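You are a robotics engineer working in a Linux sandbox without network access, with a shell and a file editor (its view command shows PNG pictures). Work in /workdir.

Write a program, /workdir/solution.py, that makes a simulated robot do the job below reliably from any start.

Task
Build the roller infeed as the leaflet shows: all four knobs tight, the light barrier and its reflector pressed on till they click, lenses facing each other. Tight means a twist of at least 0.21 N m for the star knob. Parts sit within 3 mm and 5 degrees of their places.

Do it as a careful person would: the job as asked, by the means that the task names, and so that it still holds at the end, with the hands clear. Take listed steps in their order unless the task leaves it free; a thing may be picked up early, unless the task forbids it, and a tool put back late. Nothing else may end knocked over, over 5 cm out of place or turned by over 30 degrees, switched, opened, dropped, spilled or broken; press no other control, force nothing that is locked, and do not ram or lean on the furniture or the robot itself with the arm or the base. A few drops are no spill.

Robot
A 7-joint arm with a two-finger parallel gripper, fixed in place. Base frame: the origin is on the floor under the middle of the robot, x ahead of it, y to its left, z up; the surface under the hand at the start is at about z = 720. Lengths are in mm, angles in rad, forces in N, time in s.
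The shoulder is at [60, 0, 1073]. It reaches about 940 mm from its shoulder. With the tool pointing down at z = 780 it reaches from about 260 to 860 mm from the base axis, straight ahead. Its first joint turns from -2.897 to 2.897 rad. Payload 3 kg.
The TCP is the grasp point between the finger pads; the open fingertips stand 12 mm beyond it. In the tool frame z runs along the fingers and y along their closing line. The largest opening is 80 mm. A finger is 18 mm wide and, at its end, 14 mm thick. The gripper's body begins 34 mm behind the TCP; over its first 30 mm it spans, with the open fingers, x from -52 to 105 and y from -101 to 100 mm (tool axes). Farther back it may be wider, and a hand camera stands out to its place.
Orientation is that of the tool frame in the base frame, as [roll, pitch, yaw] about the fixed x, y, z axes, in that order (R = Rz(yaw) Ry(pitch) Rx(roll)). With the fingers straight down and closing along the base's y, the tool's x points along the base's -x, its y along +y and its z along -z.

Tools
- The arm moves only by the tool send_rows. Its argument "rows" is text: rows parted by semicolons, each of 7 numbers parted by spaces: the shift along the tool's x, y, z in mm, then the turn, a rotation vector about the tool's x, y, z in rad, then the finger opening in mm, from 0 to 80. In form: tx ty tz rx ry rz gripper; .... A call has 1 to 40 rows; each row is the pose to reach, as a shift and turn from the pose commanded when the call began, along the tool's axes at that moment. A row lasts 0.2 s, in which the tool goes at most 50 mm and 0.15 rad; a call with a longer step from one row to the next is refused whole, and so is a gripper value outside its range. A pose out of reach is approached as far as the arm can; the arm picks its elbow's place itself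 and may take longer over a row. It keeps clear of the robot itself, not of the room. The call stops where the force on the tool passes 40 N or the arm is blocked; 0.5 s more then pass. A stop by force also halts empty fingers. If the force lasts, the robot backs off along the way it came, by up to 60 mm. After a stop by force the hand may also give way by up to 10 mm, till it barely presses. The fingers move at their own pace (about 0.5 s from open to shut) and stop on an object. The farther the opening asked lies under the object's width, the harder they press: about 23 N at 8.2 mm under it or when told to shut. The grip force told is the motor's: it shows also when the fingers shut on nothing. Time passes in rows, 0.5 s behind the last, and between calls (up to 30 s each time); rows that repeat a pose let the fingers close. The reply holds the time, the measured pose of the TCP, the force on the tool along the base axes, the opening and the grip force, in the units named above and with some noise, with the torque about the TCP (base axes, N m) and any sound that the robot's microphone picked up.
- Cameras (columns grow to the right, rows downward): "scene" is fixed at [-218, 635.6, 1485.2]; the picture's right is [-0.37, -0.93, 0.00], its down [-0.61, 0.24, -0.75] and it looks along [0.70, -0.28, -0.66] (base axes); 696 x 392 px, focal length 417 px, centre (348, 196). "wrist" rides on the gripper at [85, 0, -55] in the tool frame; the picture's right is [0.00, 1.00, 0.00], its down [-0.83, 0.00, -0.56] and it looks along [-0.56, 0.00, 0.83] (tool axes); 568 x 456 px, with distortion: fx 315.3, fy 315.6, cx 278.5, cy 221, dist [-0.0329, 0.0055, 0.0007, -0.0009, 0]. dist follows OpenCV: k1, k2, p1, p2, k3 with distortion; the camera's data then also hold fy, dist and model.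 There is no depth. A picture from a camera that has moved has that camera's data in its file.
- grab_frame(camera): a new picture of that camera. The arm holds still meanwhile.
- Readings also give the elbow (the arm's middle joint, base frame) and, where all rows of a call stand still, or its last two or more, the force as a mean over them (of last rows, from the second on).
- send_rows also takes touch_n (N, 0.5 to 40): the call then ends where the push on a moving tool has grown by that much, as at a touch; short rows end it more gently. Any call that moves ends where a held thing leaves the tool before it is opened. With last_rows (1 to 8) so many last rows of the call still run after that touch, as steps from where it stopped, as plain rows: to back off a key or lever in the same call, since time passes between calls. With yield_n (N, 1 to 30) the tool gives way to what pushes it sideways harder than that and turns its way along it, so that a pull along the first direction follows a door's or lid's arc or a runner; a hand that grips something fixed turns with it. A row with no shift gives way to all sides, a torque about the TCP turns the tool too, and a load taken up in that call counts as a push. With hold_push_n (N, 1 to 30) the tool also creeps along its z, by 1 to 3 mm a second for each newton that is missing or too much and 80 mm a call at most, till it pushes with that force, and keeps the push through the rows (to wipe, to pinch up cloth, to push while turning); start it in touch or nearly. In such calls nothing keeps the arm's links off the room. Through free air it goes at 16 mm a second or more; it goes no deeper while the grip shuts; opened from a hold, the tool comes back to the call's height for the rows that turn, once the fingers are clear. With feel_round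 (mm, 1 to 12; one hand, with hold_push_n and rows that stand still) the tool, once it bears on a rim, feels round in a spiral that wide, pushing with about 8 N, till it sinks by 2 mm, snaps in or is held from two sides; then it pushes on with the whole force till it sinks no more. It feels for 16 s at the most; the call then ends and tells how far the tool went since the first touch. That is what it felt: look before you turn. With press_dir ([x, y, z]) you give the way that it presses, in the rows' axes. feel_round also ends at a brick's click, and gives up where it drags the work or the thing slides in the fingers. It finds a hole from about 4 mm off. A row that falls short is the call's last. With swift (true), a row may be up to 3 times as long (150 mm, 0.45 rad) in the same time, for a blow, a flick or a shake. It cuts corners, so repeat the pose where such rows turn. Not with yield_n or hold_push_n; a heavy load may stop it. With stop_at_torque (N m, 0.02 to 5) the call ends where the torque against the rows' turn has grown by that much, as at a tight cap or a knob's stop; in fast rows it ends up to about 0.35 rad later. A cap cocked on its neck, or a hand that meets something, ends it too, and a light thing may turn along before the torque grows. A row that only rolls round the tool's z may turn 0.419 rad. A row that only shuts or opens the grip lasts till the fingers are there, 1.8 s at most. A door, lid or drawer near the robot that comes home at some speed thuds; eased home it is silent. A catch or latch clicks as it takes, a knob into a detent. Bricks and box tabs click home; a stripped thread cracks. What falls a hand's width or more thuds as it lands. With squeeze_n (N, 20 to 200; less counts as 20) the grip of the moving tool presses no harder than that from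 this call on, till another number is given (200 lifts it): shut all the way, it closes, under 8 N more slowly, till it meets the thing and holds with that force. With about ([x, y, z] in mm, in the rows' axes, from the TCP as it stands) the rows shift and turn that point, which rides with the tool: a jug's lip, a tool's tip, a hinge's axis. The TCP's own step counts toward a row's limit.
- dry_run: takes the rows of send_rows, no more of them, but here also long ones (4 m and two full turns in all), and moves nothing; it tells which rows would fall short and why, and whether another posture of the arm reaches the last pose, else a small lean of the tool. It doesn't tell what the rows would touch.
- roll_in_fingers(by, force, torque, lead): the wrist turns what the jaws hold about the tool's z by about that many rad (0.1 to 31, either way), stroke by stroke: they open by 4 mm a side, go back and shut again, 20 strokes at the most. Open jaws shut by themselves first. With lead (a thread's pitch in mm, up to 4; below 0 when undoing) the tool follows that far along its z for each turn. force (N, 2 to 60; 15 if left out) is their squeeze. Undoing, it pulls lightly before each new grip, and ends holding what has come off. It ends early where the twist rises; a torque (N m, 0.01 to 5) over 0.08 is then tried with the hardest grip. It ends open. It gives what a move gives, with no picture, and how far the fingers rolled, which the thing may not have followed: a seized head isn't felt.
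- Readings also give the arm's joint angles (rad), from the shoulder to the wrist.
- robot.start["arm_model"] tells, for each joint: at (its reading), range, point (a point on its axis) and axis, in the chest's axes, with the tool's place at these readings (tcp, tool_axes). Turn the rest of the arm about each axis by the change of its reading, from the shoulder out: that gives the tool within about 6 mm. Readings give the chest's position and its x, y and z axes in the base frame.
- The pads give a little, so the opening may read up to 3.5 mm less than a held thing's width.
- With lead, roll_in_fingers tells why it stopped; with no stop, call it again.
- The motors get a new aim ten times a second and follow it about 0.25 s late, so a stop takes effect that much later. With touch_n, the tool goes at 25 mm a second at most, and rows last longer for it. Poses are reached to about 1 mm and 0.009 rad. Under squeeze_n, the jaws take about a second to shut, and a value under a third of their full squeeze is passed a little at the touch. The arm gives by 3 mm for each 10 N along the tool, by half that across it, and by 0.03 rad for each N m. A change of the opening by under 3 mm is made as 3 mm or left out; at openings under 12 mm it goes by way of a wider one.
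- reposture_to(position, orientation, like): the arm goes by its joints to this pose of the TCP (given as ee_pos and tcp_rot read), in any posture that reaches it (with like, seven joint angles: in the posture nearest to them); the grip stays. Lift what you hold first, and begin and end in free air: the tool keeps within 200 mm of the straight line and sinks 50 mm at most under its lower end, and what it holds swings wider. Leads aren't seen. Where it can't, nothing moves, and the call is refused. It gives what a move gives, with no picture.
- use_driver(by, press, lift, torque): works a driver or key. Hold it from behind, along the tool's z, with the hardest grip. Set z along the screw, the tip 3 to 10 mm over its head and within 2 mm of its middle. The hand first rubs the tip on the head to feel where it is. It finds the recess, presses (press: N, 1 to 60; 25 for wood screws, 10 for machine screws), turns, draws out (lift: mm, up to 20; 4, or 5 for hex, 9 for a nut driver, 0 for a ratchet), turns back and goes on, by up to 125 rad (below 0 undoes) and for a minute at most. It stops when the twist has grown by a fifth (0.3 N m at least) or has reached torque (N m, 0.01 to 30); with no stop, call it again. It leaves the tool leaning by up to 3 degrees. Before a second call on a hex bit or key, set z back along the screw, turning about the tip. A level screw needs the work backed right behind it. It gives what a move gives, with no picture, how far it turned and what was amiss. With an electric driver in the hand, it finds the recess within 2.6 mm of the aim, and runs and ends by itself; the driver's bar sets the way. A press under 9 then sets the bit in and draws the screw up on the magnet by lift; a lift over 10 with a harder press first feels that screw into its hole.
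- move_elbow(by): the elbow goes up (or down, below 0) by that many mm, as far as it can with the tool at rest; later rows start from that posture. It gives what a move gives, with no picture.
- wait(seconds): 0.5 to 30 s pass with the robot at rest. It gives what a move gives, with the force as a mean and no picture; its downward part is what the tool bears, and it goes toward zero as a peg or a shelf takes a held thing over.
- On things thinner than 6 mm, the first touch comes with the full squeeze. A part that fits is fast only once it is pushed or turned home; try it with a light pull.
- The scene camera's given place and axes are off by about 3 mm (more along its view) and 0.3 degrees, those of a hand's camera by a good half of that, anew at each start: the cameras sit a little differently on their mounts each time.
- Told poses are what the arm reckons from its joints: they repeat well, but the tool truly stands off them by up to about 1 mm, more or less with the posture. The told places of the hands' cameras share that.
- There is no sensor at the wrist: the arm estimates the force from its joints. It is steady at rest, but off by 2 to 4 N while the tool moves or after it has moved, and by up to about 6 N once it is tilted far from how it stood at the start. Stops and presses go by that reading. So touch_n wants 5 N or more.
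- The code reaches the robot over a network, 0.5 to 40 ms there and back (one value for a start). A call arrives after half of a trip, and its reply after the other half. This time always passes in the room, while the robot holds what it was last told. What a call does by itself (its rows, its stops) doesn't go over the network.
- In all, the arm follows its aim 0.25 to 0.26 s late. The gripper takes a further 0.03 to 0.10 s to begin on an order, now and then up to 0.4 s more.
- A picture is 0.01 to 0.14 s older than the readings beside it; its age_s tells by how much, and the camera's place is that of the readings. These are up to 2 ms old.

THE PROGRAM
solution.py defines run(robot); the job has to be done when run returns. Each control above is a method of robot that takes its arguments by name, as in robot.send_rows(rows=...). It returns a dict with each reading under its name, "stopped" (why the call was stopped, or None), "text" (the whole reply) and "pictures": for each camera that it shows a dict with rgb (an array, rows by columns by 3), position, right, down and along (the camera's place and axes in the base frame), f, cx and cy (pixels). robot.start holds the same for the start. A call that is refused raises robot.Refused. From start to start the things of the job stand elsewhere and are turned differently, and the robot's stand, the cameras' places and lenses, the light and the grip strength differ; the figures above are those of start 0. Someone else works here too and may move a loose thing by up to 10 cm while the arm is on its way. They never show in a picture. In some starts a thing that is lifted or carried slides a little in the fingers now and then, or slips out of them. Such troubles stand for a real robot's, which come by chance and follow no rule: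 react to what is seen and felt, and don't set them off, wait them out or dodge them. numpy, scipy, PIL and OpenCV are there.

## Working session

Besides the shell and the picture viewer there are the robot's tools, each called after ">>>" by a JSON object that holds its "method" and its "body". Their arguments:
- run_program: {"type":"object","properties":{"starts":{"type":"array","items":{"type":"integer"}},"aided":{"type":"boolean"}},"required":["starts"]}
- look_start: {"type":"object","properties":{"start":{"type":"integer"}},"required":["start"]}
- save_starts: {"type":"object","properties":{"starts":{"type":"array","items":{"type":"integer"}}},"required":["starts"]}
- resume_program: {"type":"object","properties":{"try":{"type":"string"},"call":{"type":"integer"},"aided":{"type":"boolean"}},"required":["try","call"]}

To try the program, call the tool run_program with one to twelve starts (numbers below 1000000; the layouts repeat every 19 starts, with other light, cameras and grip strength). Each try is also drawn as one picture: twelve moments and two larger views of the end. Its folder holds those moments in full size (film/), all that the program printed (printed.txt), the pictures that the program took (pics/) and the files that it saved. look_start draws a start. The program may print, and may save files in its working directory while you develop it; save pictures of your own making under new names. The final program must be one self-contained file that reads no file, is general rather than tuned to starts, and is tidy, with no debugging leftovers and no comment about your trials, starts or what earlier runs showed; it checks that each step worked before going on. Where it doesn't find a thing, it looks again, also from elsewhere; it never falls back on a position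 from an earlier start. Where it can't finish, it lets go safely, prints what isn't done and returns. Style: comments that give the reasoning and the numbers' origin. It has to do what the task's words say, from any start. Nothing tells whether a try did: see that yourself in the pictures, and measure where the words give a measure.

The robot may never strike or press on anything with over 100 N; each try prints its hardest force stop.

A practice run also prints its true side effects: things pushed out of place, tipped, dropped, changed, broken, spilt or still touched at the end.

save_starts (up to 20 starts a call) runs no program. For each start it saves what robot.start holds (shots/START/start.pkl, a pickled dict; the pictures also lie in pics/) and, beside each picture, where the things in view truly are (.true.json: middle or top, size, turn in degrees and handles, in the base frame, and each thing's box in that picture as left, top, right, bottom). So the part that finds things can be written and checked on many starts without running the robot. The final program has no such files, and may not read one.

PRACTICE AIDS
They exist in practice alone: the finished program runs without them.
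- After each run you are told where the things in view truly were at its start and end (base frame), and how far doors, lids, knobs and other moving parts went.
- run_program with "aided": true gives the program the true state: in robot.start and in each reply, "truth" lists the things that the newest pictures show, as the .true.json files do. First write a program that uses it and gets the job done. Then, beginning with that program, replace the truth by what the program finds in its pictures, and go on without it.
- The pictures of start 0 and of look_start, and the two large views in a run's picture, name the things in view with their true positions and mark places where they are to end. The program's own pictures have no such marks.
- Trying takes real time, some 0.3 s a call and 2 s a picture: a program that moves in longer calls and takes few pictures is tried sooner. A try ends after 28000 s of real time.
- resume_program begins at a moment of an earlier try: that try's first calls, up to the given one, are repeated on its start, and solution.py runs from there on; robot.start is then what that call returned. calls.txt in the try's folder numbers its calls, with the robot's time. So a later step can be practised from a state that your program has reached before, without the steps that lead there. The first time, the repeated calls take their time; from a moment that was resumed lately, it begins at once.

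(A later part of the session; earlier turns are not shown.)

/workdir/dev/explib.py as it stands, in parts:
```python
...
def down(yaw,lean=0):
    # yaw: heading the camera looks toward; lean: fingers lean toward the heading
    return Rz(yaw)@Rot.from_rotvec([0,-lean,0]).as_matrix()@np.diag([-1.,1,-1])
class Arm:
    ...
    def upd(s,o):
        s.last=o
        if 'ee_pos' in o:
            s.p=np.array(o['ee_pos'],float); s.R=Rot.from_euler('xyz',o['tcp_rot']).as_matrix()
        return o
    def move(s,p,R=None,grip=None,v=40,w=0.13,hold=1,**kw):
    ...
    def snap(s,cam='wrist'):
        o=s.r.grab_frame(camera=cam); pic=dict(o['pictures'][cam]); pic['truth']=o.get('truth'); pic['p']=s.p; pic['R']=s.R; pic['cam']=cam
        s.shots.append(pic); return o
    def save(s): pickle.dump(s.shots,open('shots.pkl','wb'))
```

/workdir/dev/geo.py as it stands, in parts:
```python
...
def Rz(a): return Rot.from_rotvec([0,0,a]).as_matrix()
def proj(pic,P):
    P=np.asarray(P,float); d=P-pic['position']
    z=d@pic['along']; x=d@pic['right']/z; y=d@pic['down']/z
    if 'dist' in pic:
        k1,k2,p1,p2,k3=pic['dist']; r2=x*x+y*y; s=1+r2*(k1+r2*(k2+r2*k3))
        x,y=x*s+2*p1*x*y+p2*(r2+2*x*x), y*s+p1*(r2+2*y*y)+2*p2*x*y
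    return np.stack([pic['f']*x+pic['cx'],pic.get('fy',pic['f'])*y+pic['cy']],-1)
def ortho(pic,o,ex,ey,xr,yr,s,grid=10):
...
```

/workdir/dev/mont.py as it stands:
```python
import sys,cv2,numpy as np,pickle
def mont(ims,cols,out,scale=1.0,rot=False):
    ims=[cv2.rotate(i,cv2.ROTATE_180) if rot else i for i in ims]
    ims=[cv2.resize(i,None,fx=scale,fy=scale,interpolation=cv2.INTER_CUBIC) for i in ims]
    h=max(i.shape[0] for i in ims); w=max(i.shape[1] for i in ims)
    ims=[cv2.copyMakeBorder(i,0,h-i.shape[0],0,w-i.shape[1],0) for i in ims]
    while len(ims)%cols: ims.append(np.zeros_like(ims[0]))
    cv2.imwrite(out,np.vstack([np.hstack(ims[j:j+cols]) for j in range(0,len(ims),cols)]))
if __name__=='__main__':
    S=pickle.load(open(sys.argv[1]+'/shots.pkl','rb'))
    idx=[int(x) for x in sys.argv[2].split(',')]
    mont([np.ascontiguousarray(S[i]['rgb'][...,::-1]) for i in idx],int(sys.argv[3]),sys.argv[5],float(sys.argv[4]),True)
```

View /workdir/v/a.png

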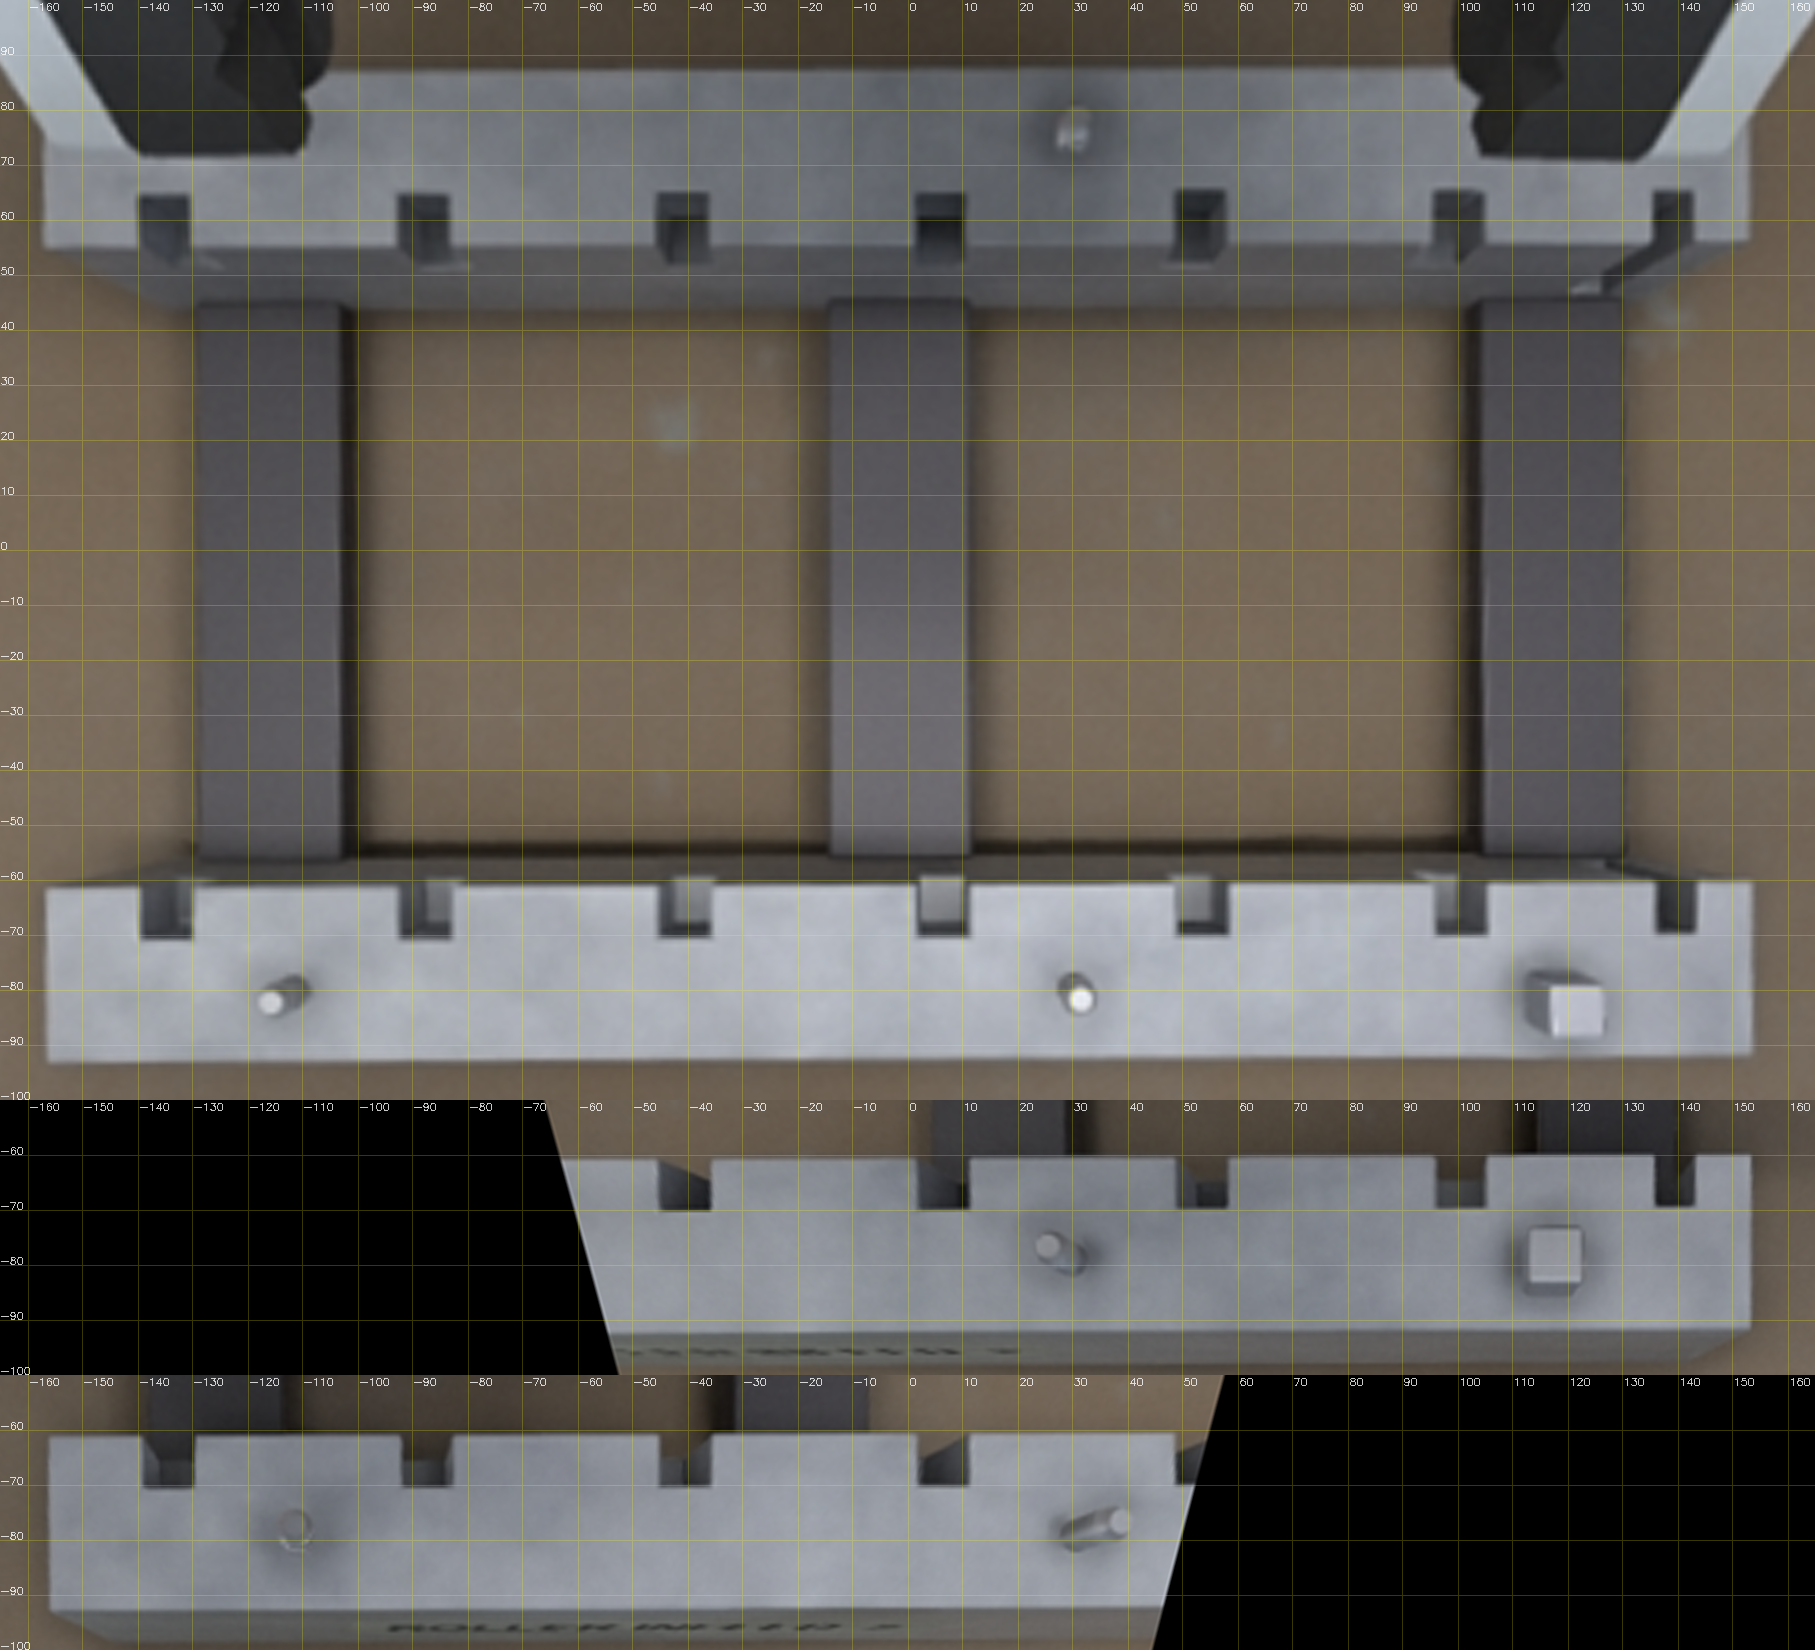

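```bash
cd /workdir; cat > dev/e3.py <<'EOF'
def run(robot):
    a=Arm(robot)
    sc=robot.start['pictures']['scene']
    # hand side-on in front of the scene camera
    p=sc['position']+sc['along']*330+sc['down']*70
    z=sc['down']; y=sc['along']; 
    a.move([300,450,1150],down(0.8))
    for k,(yy,g) in enumerate([(y,30),(sc['right'],80),(sc['right'],30),(-y,30)]):
        R=np.stack([np.cross(yy,z),yy,z],1)
        print(robot.dry_run(rows=' '.join('%.3f'%x for x in np.r_[a.R.T@(p-a.p),Rot.from_matrix(a.R.T@R).as_rotvec(),g])))
        try: o=a.upd(robot.reposture_to(position=list(p),orientation=list(Rot.from_matrix(R).as_euler('xyz')))); print(o['text'])
        except robot.Refused as e: print('refused',e)
        a.move(p,R,g,hold=4)
        a.snap('scene'); a.snap()
    a.save()
EOF
cat dev/explib.py dev/e3.py > solution.py
```

```text
(no output)
```

>>> {"method": "run_program", "body": {"starts": [0], "aided": true}}

```text
start 0: the program ran to its end; ended at 20 s after 21 calls; force stops 0; side effects: none; picture: runs/005_start0/film.png
truly, at the start (base frame, mm): roller frame middle [574.0, 394.0, 748.0], turned -45.0 degrees; roller middle [194.0, 463.0, 741.0], turned 44.0 degrees; roller middle [230.0, 498.0, 741.0], turned 44.0 degrees; roller middle [266.0, 533.0, 741.0], turned 44.0 degrees; roller middle [273.0, 319.0, 735.0], turned -135.0 degrees; roller middle [325.0, 616.0, 741.0], turned 44.0 degrees; roller middle [466.0, 727.0, 735.0], turned -12.0 degrees; guide rail middle [410.0, 357.0, 734.0], turned -49.0 degrees; guide rail middle [376.0, 304.0, 734.0], turned 138.0 degrees; end stop middle [878.0, 148.0, 753.0], turned 66.0 degrees; star knob middle [722.0, 63.0, 735.0], turned -27.0 degrees; star knob middle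 [784.0, 254.0, 735.0], turned 107.0 degrees; star knob middle [574.0, 104.0, 735.0], turned -34.0 degrees; star knob middle [735.0, 212.0, 735.0], turned 115.0 degrees; light barrier middle [638.0, 135.0, 730.0], turned -55.0 degrees; reflector middle [668.0, 11.0, 728.0], turned -136.0 degrees
truly, at the end (base frame, mm): roller frame middle [574.0, 394.0, 748.0], turned -45.0 degrees; roller middle [194.0, 463.0, 741.0], turned 44.0 degrees; roller middle [230.0, 498.0, 741.0], turned 44.0 degrees; roller middle [266.0, 533.0, 741.0], turned 44.0 degrees; roller middle [273.0, 319.0, 735.0], turned -135.0 degrees; roller middle [325.0, 616.0, 741.0], turned 44.0 degrees; roller middle [466.0, 727.0, 735.0], turned -12.0 degrees; guide rail middle [410.0, 357.0, 734.0], turned -49.0 degrees; guide rail middle [376.0, 304.0, 734.0], turned 138.0 degrees; star knob middle [722.0, 63.0, 735.0], turned -27.0 degrees; reflector middle [668.0, 11.0, 728.0], turned -136.0 degrees
: 138.0, 'tilt': 0, 'foot_top_z': [720.0, 748.0]}], 'pictures': {}}
clock: 14.5
ee_pos: [-30.0, 561.3, 1214.5]
tcp_rot: [-3.14, 0.724, -0.37]
force: [-1.9, 1.8, 0.3]
ft_torque: [-0.28, -0.25, 0.17]
finger_gap: 79.7
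grip_force: 0.1
joint angles: [1.534, -0.143, 0.014, 2.005, 0.764, 1.124, -1.513]
elbow: [59.9, 36.9, 1398.0]
chest position: [0.2, -0.1, 1072.9]
chest axes: [[1.0, 0.0, 0.0], [0.0, 1.0, 0.0], [0.0, 0.0, 1.0]]
move 1 err [0.  0.6 0.9] [0.004 0.001 0.003] stop None F [-1.1, 1.3, -0.2] T [-0.21, -0.13, 0.12] gap 29.7 0.0 q [1.532, -0.143, 0.017, 2.004, 0.757, 1.119, -1.499] pics [] t 0.3 16.0
{'stopped': None, 'text': 'every row is in reach', 'every row is in reach': '', 'truth': [{'name': 'roller frame', 'centre': [574.0, 394.0, 748.0], 'size': [310.0, 180.0, 57.0], 'yaw': -45.0, 'tilt': 0, 'foot_top_z': [720.0, 777.0]}, {'name': 'roller', 'centre': [194.0, 463.0, 741.0], 'size': [30.0, 133.0, 30.0], 'yaw': 44.0, 'tilt': 0, 'foot_top_z': [726.0, 756.0]}, {'name': 'roller', 'centre': [230.0, 498.0, 741.0], 'size': [30.0, 133.0, 30.0], 'yaw': 44.0, 'tilt': 0, 'foot_top_z': [726.0, 756.0]}, {'name': 'roller', 'centre': [266.0, 533.0, 741.0], 'size': [30.0, 133.0, 30.0], 'yaw': 44.0, 'tilt': 0, 'foot_top_z': [726.0, 756.0]}, {'name': 'roller', 'centre': [273.0, 319.0, 735.0], 'size': [30.0, 133.0, 30.0], 'yaw': -135.0, 'tilt': 0, 'foot_top_z': [720.0, 750.0]}, {'name': 'roller', 'centre': [325.0, 616.0, 741.0], 'size': [30.0, 133.0, 30.0], 'yaw': 44.0, 'tilt': 7, 'foot_top_z': [725.0, 757.0]}, {'name': 'roller', 'centre': [466.0, 727.0, 735.0], 'size': [30.0, 133.0, 30.0], 'yaw': -12.0, 'tilt': 0, 'foot_top_z': [720.0, 750.0]}, {'name': 'guide rail', 'centre': [410.0, 357.0, 734.0], 'size': [220.0, 32.0, 28.0], 'yaw': -49.0, 'tilt': 0, 'foot_top_z': [720.0, 748.0]}, {'name': 'guide rail', 'centre': [376.0, 304.0, 734.0], 'size': [220.0, 32.0, 28.0], 'yaw': 138.0, 'tilt': 0, 'foot_top_z': [720.0, 748.0]}], 'pictures': {}}
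clock: 18.9
ee_pos: [-30.4, 561.9, 1215.7]
tcp_rot: [2.424, 0.0, -1.946]
force: [-0.9, 1.1, -0.4]
ft_torque: [-0.12, -0.1, 0.15]
finger_gap: 29.7
grip_force: 0.0
joint angles: [1.431, -0.143, 0.112, 2.0, 0.77, 1.133, 0.063]
elbow: [56.0, 37.1, 1397.0]
chest position: [0.2, -0.1, 1072.9]
chest axes: [[1.0, 0.0, 0.0], [0.0, 1.0, 0.0], [0.0, 0.0, 1.0]]
move 1 err [ 0.8 -0.1 -0.8] [ 0.002 -0.001 -0.   ] stop None F [-2.4, 0.5, -0.1] T [-0.06, -0.22, 0.08] gap 29.7 0.1 q [1.431, -0.143, 0.11, 2.002, 0.77, 1.131, 0.058] pics [] t 0.3 20.4
```

```bash
cd /workdir; python3 - <<'EOF'
import sys; sys.path.insert(0,'dev')
from geo import *
from mont import mont
S=pickle.load(open('runs/005_start0/shots.pkl','rb'))
ims=[]
for k in (0,6):
    s=S[k]; ims.append(ortho(s,s['p'],s['R'][:,0],-s['R'][:,2],(-130,130),(-20,200),3.5))
for k in (2,4):
    s=S[k]; ims.append(ortho(s,s['p'],s['R'][:,1],-s['R'][:,2],(-130,130),(-20,200),3.5))
ims=[(255*(i/255.)**0.7).astype(np.uint8) for i in ims]
mont(ims,2,'v/a.png')
EOF
```

```text
(no output)
```

View /workdir/v/a.png

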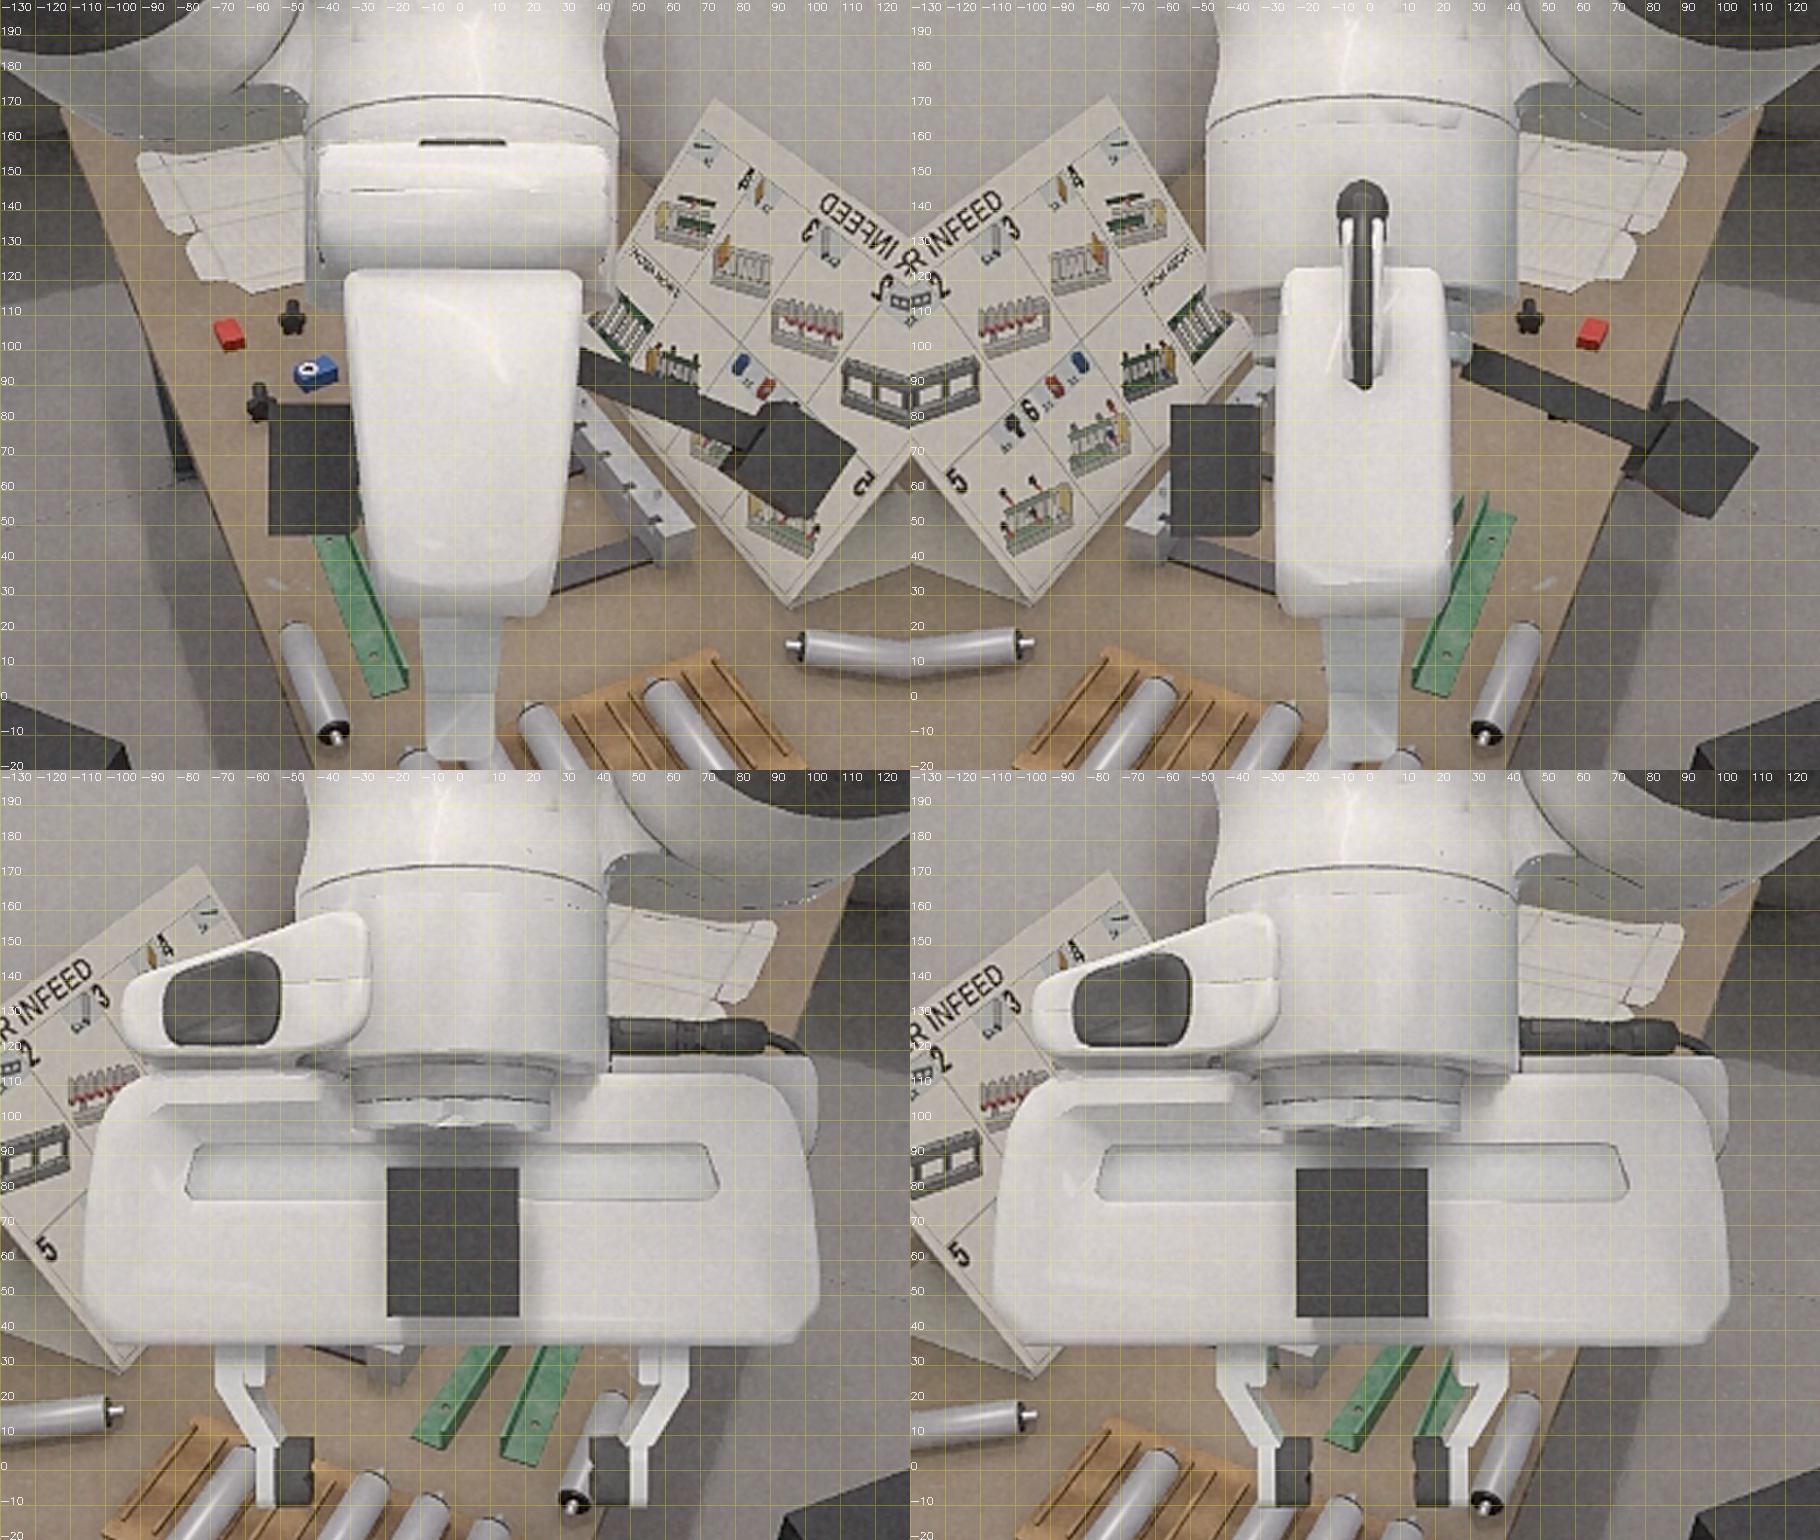

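```bash
cd /workdir; python3 - <<'EOF'
import sys; sys.path.insert(0,'dev')
from geo import *
from mont import mont
import json
ims=[];w=[]
for i in range(19):
    s=pickle.load(open(f'shots/{i}/start.pkl','rb')); p=s['pictures']['wrist']
    R=Rot.from_euler('xyz',s['tcp_rot']).as_matrix()
    print(i,(R.T@(p['position']-s['ee_pos'])).round(1),(R.T@p['along']).round(4),(R.T@p['right']).round(4),p['f'],p['fy'],p['cx'],p['cy'],p['dist'],p['rgb'].shape, s['pictures']['scene']['f'], s['pictures']['scene'].get('dist'))
    t=json.load(open(f'shots/{i}/pics/000_scene.true.json'))['things']
    fr=[x for x in t if x['name']=='roller frame'][0]; y=fr['yaw']
    if i in (2,10): y-=180
    F=Rz(np.radians(y))
    ims.append(ortho(s['pictures']['scene'],np.r_[fr['centre'][:2],720],F[:,0],F[:,1],(-450,520),(-360,260),0.62,100))
    w.append(np.ascontiguousarray(p['rgb'][...,::-1]))
mont(ims[:15],3,'v/a.png'); mont(w,5,'v/b.png',0.62,True)
EOF
```

```text
0 [ 85.7   0.2 -54.6] [-0.5615 -0.001   0.8275] [7.0e-04 1.0e+00 1.7e-03] 315.3 315.6 278.5 221.0 [-0.0329  0.0055  0.0007 -0.0009  0.    ] (456, 568, 3) 417.1 None
1 [ 85.    0.6 -54.7] [-5.621e-01 -2.000e-04  8.272e-01] [-2.e-04  1.e+00  3.e-04] 315.3 315.6 278.5 221.0 [-0.0329  0.0055  0.0007 -0.0009  0.    ] (456, 568, 3) 538.5 None
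2 [ 85.1  -0.4 -54.6] [-5.621e-01  1.000e-04  8.271e-01] [-8.e-04  1.e+00 -7.e-04] 315.3 315.6 278.5 221.0 [-0.0329  0.0055  0.0007 -0.0009  0.    ] (456, 568, 3) 491.4 None
3 [ 84.8  -0.6 -54.8] [-5.610e-01 -4.000e-04  8.278e-01] [8.e-04 1.e+00 1.e-03] 315.3 315.6 278.5 221.0 [-0.0329  0.0055  0.0007 -0.0009  0.    ] (456, 568, 3) 380.7 None
4 [ 85.2   0.6 -54.8] [-5.630e-01 -5.000e-04  8.265e-01] [0.0019 1.     0.0019] 315.3 315.6 278.5 221.0 [-0.0329  0.0055  0.0007 -0.0009  0.    ] (456, 568, 3) 456.3 None
5 [ 85.1   0.5 -54.5] [-5.620e-01 -3.000e-04  8.272e-01] [0.002  1.     0.0017] 315.3 315.6 278.5 221.0 [-0.0329  0.0055  0.0007 -0.0009  0.    ] (456, 568, 3) 470.2 None
6 [ 84.6  -0.4 -54.2] [-0.5614 -0.0017  0.8276] [-6.0e-04  1.0e+00  1.7e-03] 315.3 315.6 278.5 221.0 [-0.0329  0.0055  0.0007 -0.0009  0.    ] (456, 568, 3) 410.8 None
7 [ 84.7   0.4 -54.5] [-0.5621 -0.001   0.8271] [-1.0e-04  1.0e+00  1.2e-03] 315.3 315.6 278.5 221.0 [-0.0329  0.0055  0.0007 -0.0009  0.    ] (456, 568, 3) 465.5 None
8 [ 85.5  -0.1 -54.5] [-5.614e-01  4.000e-04  8.276e-01] [ 1.e-04  1.e+00 -4.e-04] 315.3 315.6 278.5 221.0 [-0.0329  0.0055  0.0007 -0.0009  0.    ] (456, 568, 3) 485.0 None
9 [ 85.4  -0.3 -54.5] [-5.612e-01  2.000e-04  8.276e-01] [-6.e-04  1.e+00 -6.e-04] 315.3 315.6 278.5 221.0 [-0.0329  0.0055  0.0007 -0.0009  0.    ] (456, 568, 3) 346.3 None
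10 [ 85.4  -0.2 -54.6] [-0.5638 -0.001   0.8259] [-7.e-04  1.e+00  8.e-04] 315.3 315.6 278.5 221.0 [-0.0329  0.0055  0.0007 -0.0009  0.    ] (456, 568, 3) 439.1 None
11 [ 84.8   0.6 -53.9] [-0.5621  0.0015  0.8271] [ 0.001   1.     -0.0012] 315.3 315.6 278.5 221.0 [-0.0329  0.0055  0.0007 -0.0009  0.    ] (456, 568, 3) 509.6 None
12 [ 84.3   0.4 -54.5] [-5.624e-01 -7.000e-04  8.269e-01] [-5.e-04  1.e+00  6.e-04] 315.3 315.6 278.5 221.0 [-0.0329  0.0055  0.0007 -0.0009  0.    ] (456, 568, 3) 448.9 None
13 [ 85.9   0.4 -54.2] [-0.5625  0.0012  0.8268] [ 4.0e-04  1.0e+00 -1.2e-03] 315.3 315.6 278.5 221.0 [-0.0329  0.0055  0.0007 -0.0009  0.    ] (456, 568, 3) 454.9 None
14 [ 85.6   0.1 -54.5] [-0.5637  0.      0.826 ] [-3.e-04  1.e+00 -3.e-04] 315.3 315.6 278.5 221.0 [-0.0329  0.0055  0.0007 -0.0009  0.    ] (456, 568, 3) 527.1 None
15 [ 85.5  -0.4 -54.3] [-0.5629 -0.0014  0.8265] [-1.8e-03  1.0e+00  5.0e-04] 315.3 315.6 278.5 221.0 [-0.0329  0.0055  0.0007 -0.0009  0.    ] (456, 568, 3) 434.3 None
16 [ 85.   -0.9 -54.2] [-5.611e-01 -1.000e-04  8.278e-01] [4.e-04 1.e+00 3.e-04] 315.3 315.6 278.5 221.0 [-0.0329  0.0055  0.0007 -0.0009  0.    ] (456, 568, 3) 417.8 None
17 [ 85.1  -0.4 -54.3] [-0.5623  0.0017  0.827 ] [-0.     1.    -0.002] 315.3 315.6 278.5 221.0 [-0.0329  0.0055  0.0007 -0.0009  0.    ] (456, 568, 3) 488.5 None
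18 [ 85.8  -0.1 -54.5] [-5.642e-01 -7.000e-04  8.256e-01] [6.0e-04 1.0e+00 1.3e-03] 315.3 315.6 278.5 221.0 [-0.0329  0.0055  0.0007 -0.0009  0.    ] (456, 568, 3) 462.8 None
```

View /workdir/v/a.png

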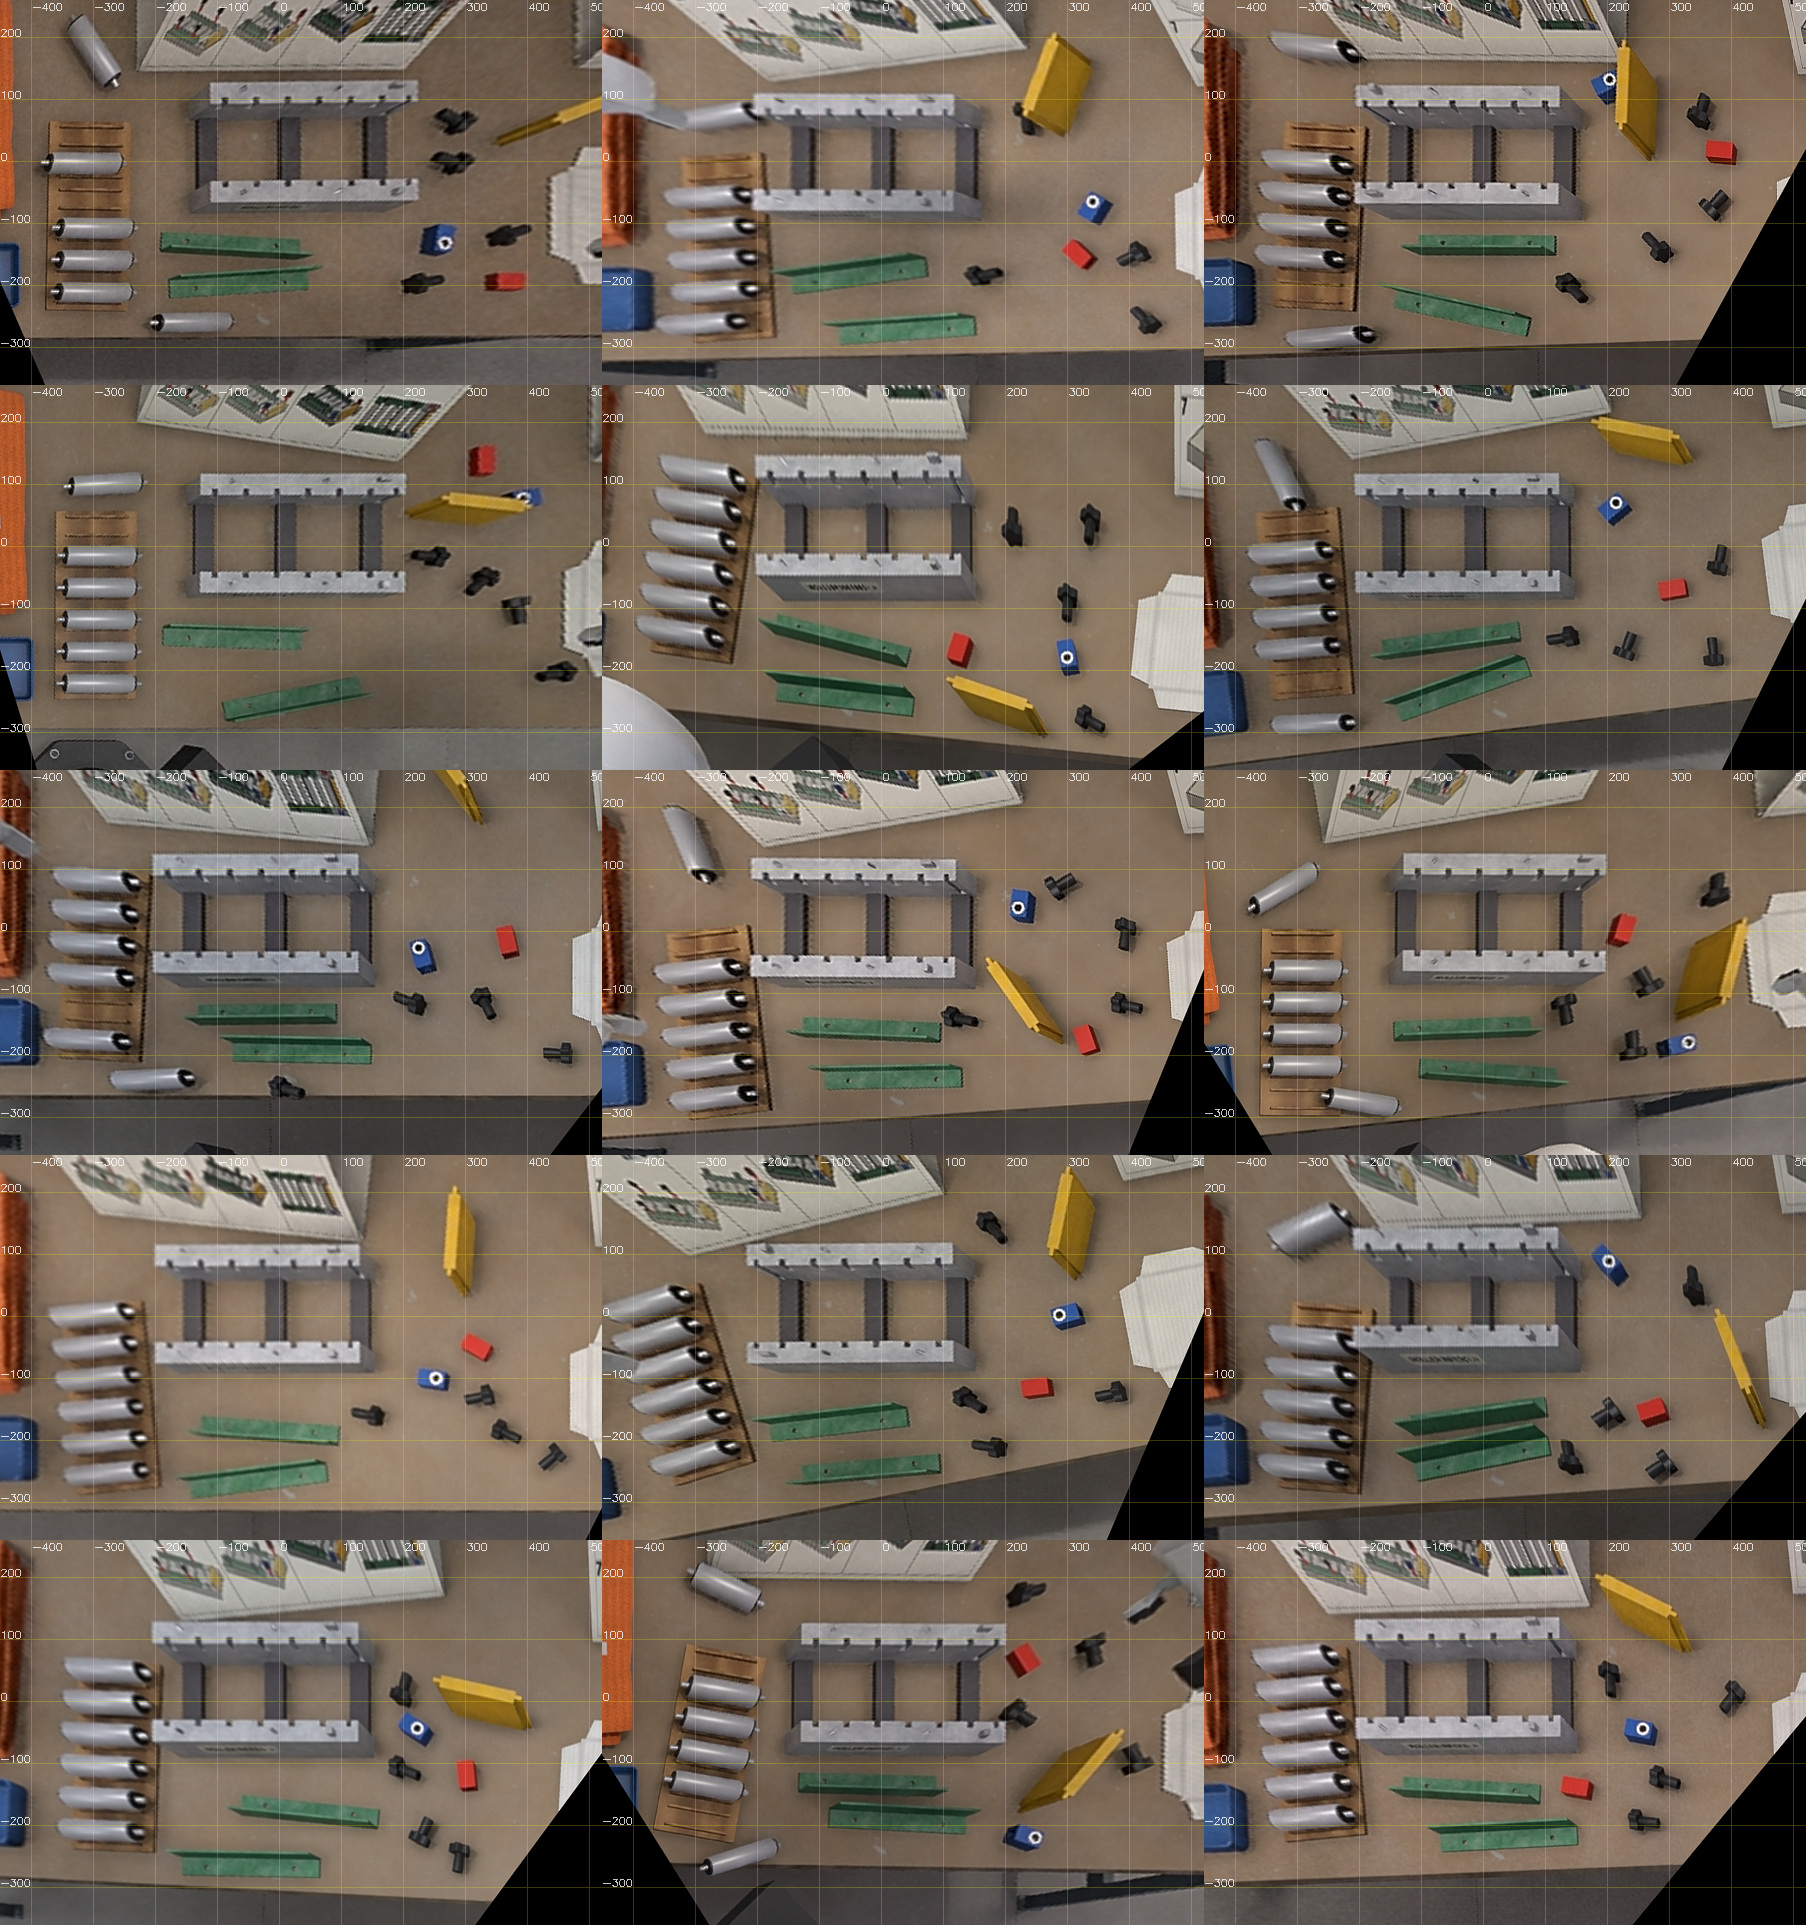

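View /workdir/v/b.png

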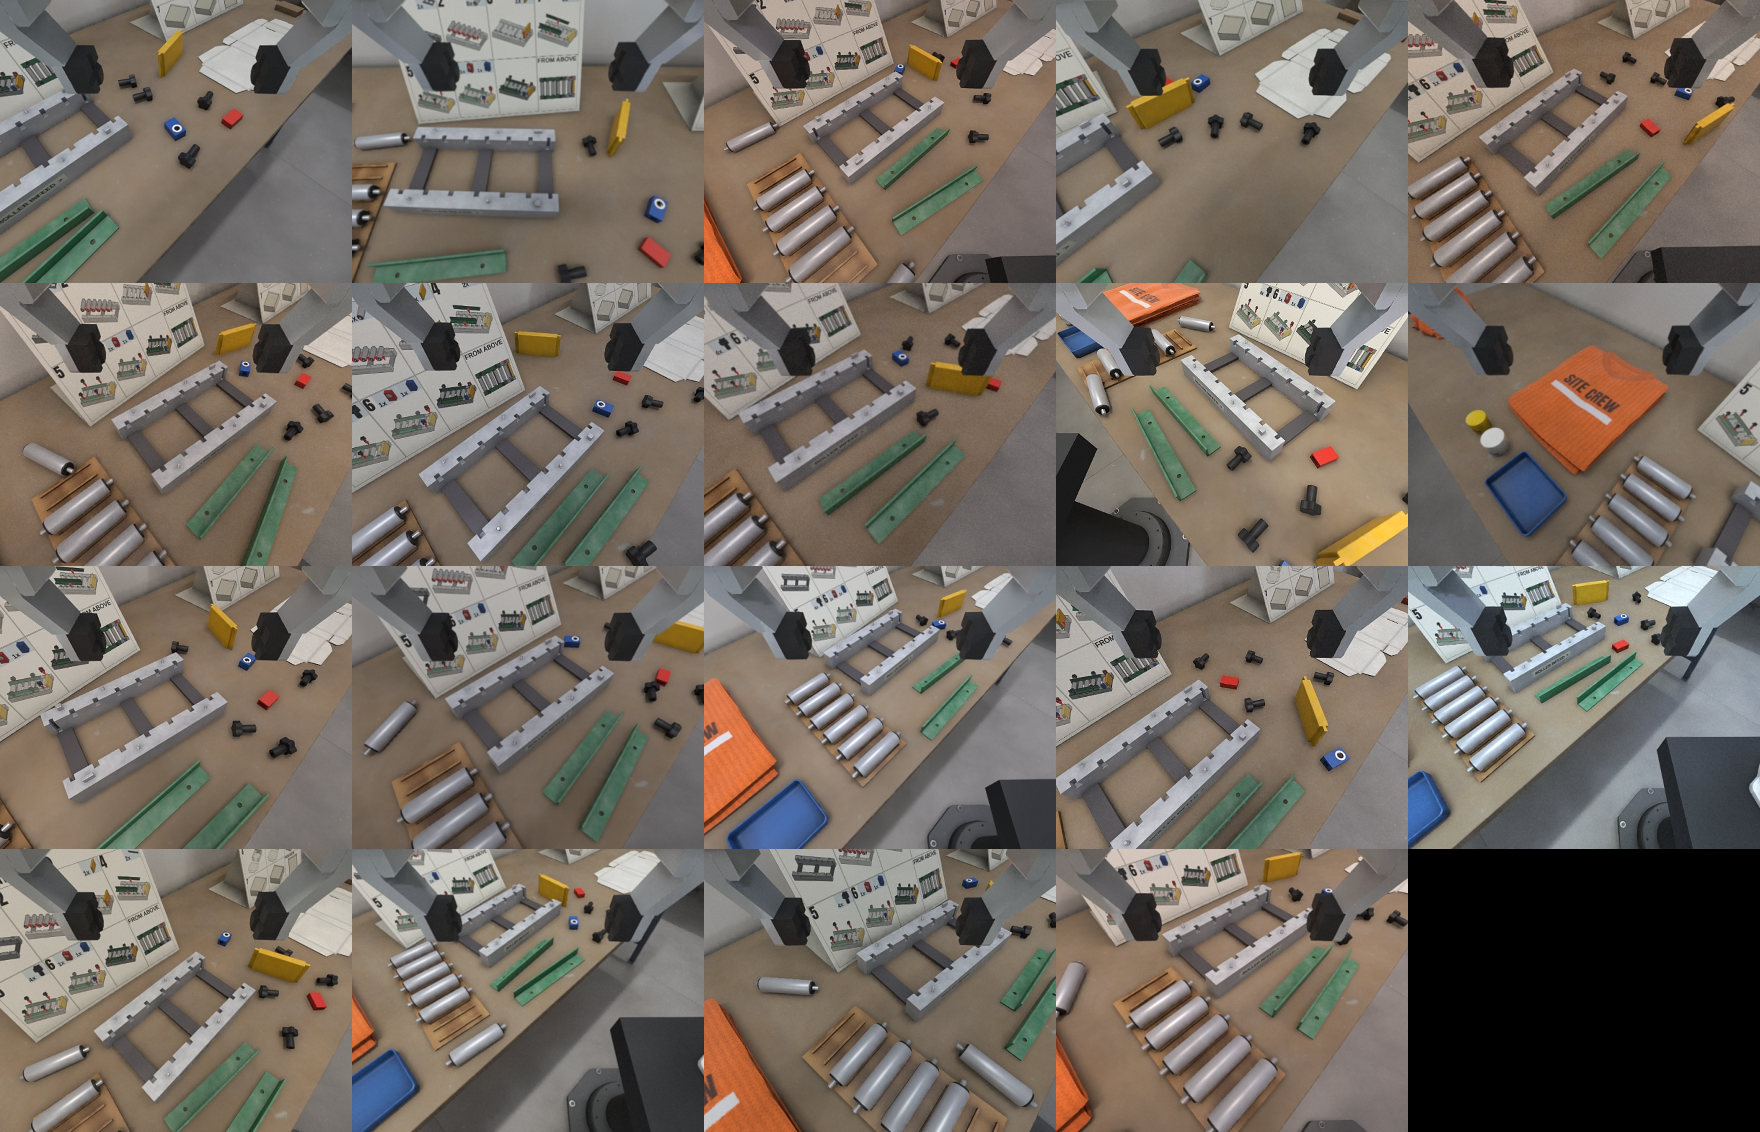

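```bash
cd /workdir; python3 - <<'EOF'
import sys; sys.path.insert(0,'dev')
from geo import *
from scipy.optimize import least_squares
for run in ('003','004'):
  S=pickle.load(open(f'runs/{run}_start0/shots.pkl','rb'))
  for s in S[::2]:
    if s['cam']=='wrist':
        R=s['R']; print((R.T@(s['position']-s['p'])).round(2),(R.T@s['along']).round(4),(R.T@s['right']).round(4),s['age_s'])
S=pickle.load(open('runs/003_start0/shots.pkl','rb'))
s0=pickle.load(open('shots/0/start.pkl','rb'))['pictures']['scene']
F=Rz(np.radians(-45)); o=np.array([574,394,720.])
def tri(obs):
    r=least_squares(lambda P:np.concatenate([proj(p,P)-uv for p,uv in obs]),o+[0,0,100]); return (F.T@(r.x-o)).round(1),np.abs(r.fun).max().round(2)
w=lambda x,y:np.array([567-(x+.5)/2.5+.5,455-(y+.5)/2.5+.5]); sc=lambda x,y:np.array([100+(x+.5)/4-.5,60+(y+.5)/4-.5])
print(tri([(S[2],w(124,276)),(s0,sc(181,343))]))
print(tri([(S[2],w(181,985)),(s0,sc(512,762))]))
print(tri([(S[2],w(1141,985)),(s0,sc(838,380))]))
print(tri([(S[2],w(1186,268)),(s0,sc(622,28))]))
EOF
```

```text
[ 85.22   0.62 -54.66] [-0.5606 -0.0014  0.8281] [-1.1e-03  1.0e+00  8.0e-04] 0.026
[ 85.84   0.76 -54.22] [-0.5614 -0.0014  0.8275] [2.0e-04 1.0e+00 1.8e-03] 0.049
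[ 85.79   0.88 -54.73] [-0.5619 -0.0018  0.8272] [-8.0e-04  1.0e+00  1.7e-03] 0.031
[ 85.5    0.42 -54.63] [-5.616e-01 -1.000e-04  8.274e-01] [8.0000e-04 1.0001e+00 5.0000e-04] 0.03
[ 85.37   0.44 -54.63] [-0.5608 -0.0011  0.8279] [-2.0e-04  1.0e+00  1.1e-03] 0.036
[ 85.27   0.54 -54.46] [-5.605e-01 -6.000e-04  8.282e-01] [8.0e-04 1.0e+00 1.3e-03] 0.049
[ 85.15   0.64 -54.72] [-0.5605 -0.0009  0.8281] [-5.e-04  1.e+00  8.e-04] 0.032
[ 85.24   0.65 -54.57] [-5.619e-01 -4.000e-04  8.271e-01] [-9.e-04  1.e+00 -0.e+00] 0.041
[ 85.08   0.41 -54.46] [-0.5611 -0.0013  0.8278] [2.0e-04 1.0e+00 1.5e-03] 0.04
[ 85.     0.47 -54.72] [-5.611e-01 -5.000e-04  8.278e-01] [-1.3000e-03  1.0001e+00 -2.0000e-04] 0.042
[ 84.99  -0.45 -54.37] [-5.626e-01  6.000e-04  8.266e-01] [ 1.e-04  1.e+00 -6.e-04] 0.049
[ 85.51   0.4  -54.33] [-0.5612 -0.002   0.8276] [-9.0000e-04  1.0001e+00  1.7000e-03] 0.051
[ 84.65   0.27 -54.6 ] [-5.621e-01 -8.000e-04  8.271e-01] [-6.e-04  1.e+00  6.e-04] 0.049
[ 85.47  -0.24 -54.63] [-0.5635 -0.002   0.8261] [-0.0015  0.9999  0.0014] 0.029
[ 84.54  -0.54 -54.57] [-5.631e-01  2.000e-04  8.264e-01] [-3.e-04  1.e+00 -4.e-04] 0.026
[ 85.07   0.58 -54.6 ] [-5.609e-01  2.000e-04  8.278e-01] [-2.e-04  1.e+00 -3.e-04] 0.03
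[ 85.33   0.49 -54.3 ] [-5.621e-01 -3.000e-04  8.270e-01] [-8.e-04  1.e+00 -1.e-04] 0.051
[ 85.69  -0.13 -54.23] [-0.563  -0.0019  0.8265] [-7.0e-04  1.0e+00  1.8e-03] 0.033
(array([-239.3,  285.1,  264.8]), np.float64(3.63))
(array([-236.8,  132.1,    8. ]), np.float64(2.83))
(array([170.1, 123.3,  24.8]), np.float64(2.47))
(array([193. , 300.5, 260.3]), np.float64(1.74))
```

```bash
cd /workdir; python3 - <<'EOF'
import sys; sys.path.insert(0,'dev')
from geo import *
from mont import mont
S=pickle.load(open('runs/003_start0/shots.pkl','rb'))
ims=[]
for im,(x,y) in [(S[17]['rgb'],(120,60)),(pickle.load(open('shots/1/start.pkl','rb'))['pictures']['wrist']['rgb'],(130,60)),(pickle.load(open('shots/4/start.pkl','rb'))['pictures']['wrist']['rgb'],(100,200))]:
    c=im[y:y+150,x:x+150]; f=c.astype(np.float32)+4
    a=np.log(f[...,0]/f[...,2]); b=np.log(f[...,1]/np.sqrt(f[...,0]*f[...,2]))
    g=lambda m:cv2.cvtColor(np.clip(m,0,255).astype(np.uint8),cv2.COLOR_GRAY2BGR)
    ims+=[cv2.resize(i,None,fx=4,fy=4,interpolation=cv2.INTER_NEAREST) for i in (c[...,::-1],g(100+a*250),g(128+b*300))]
mont(ims,3,'v/a.png')
EOF
```

```text
(no output)
```

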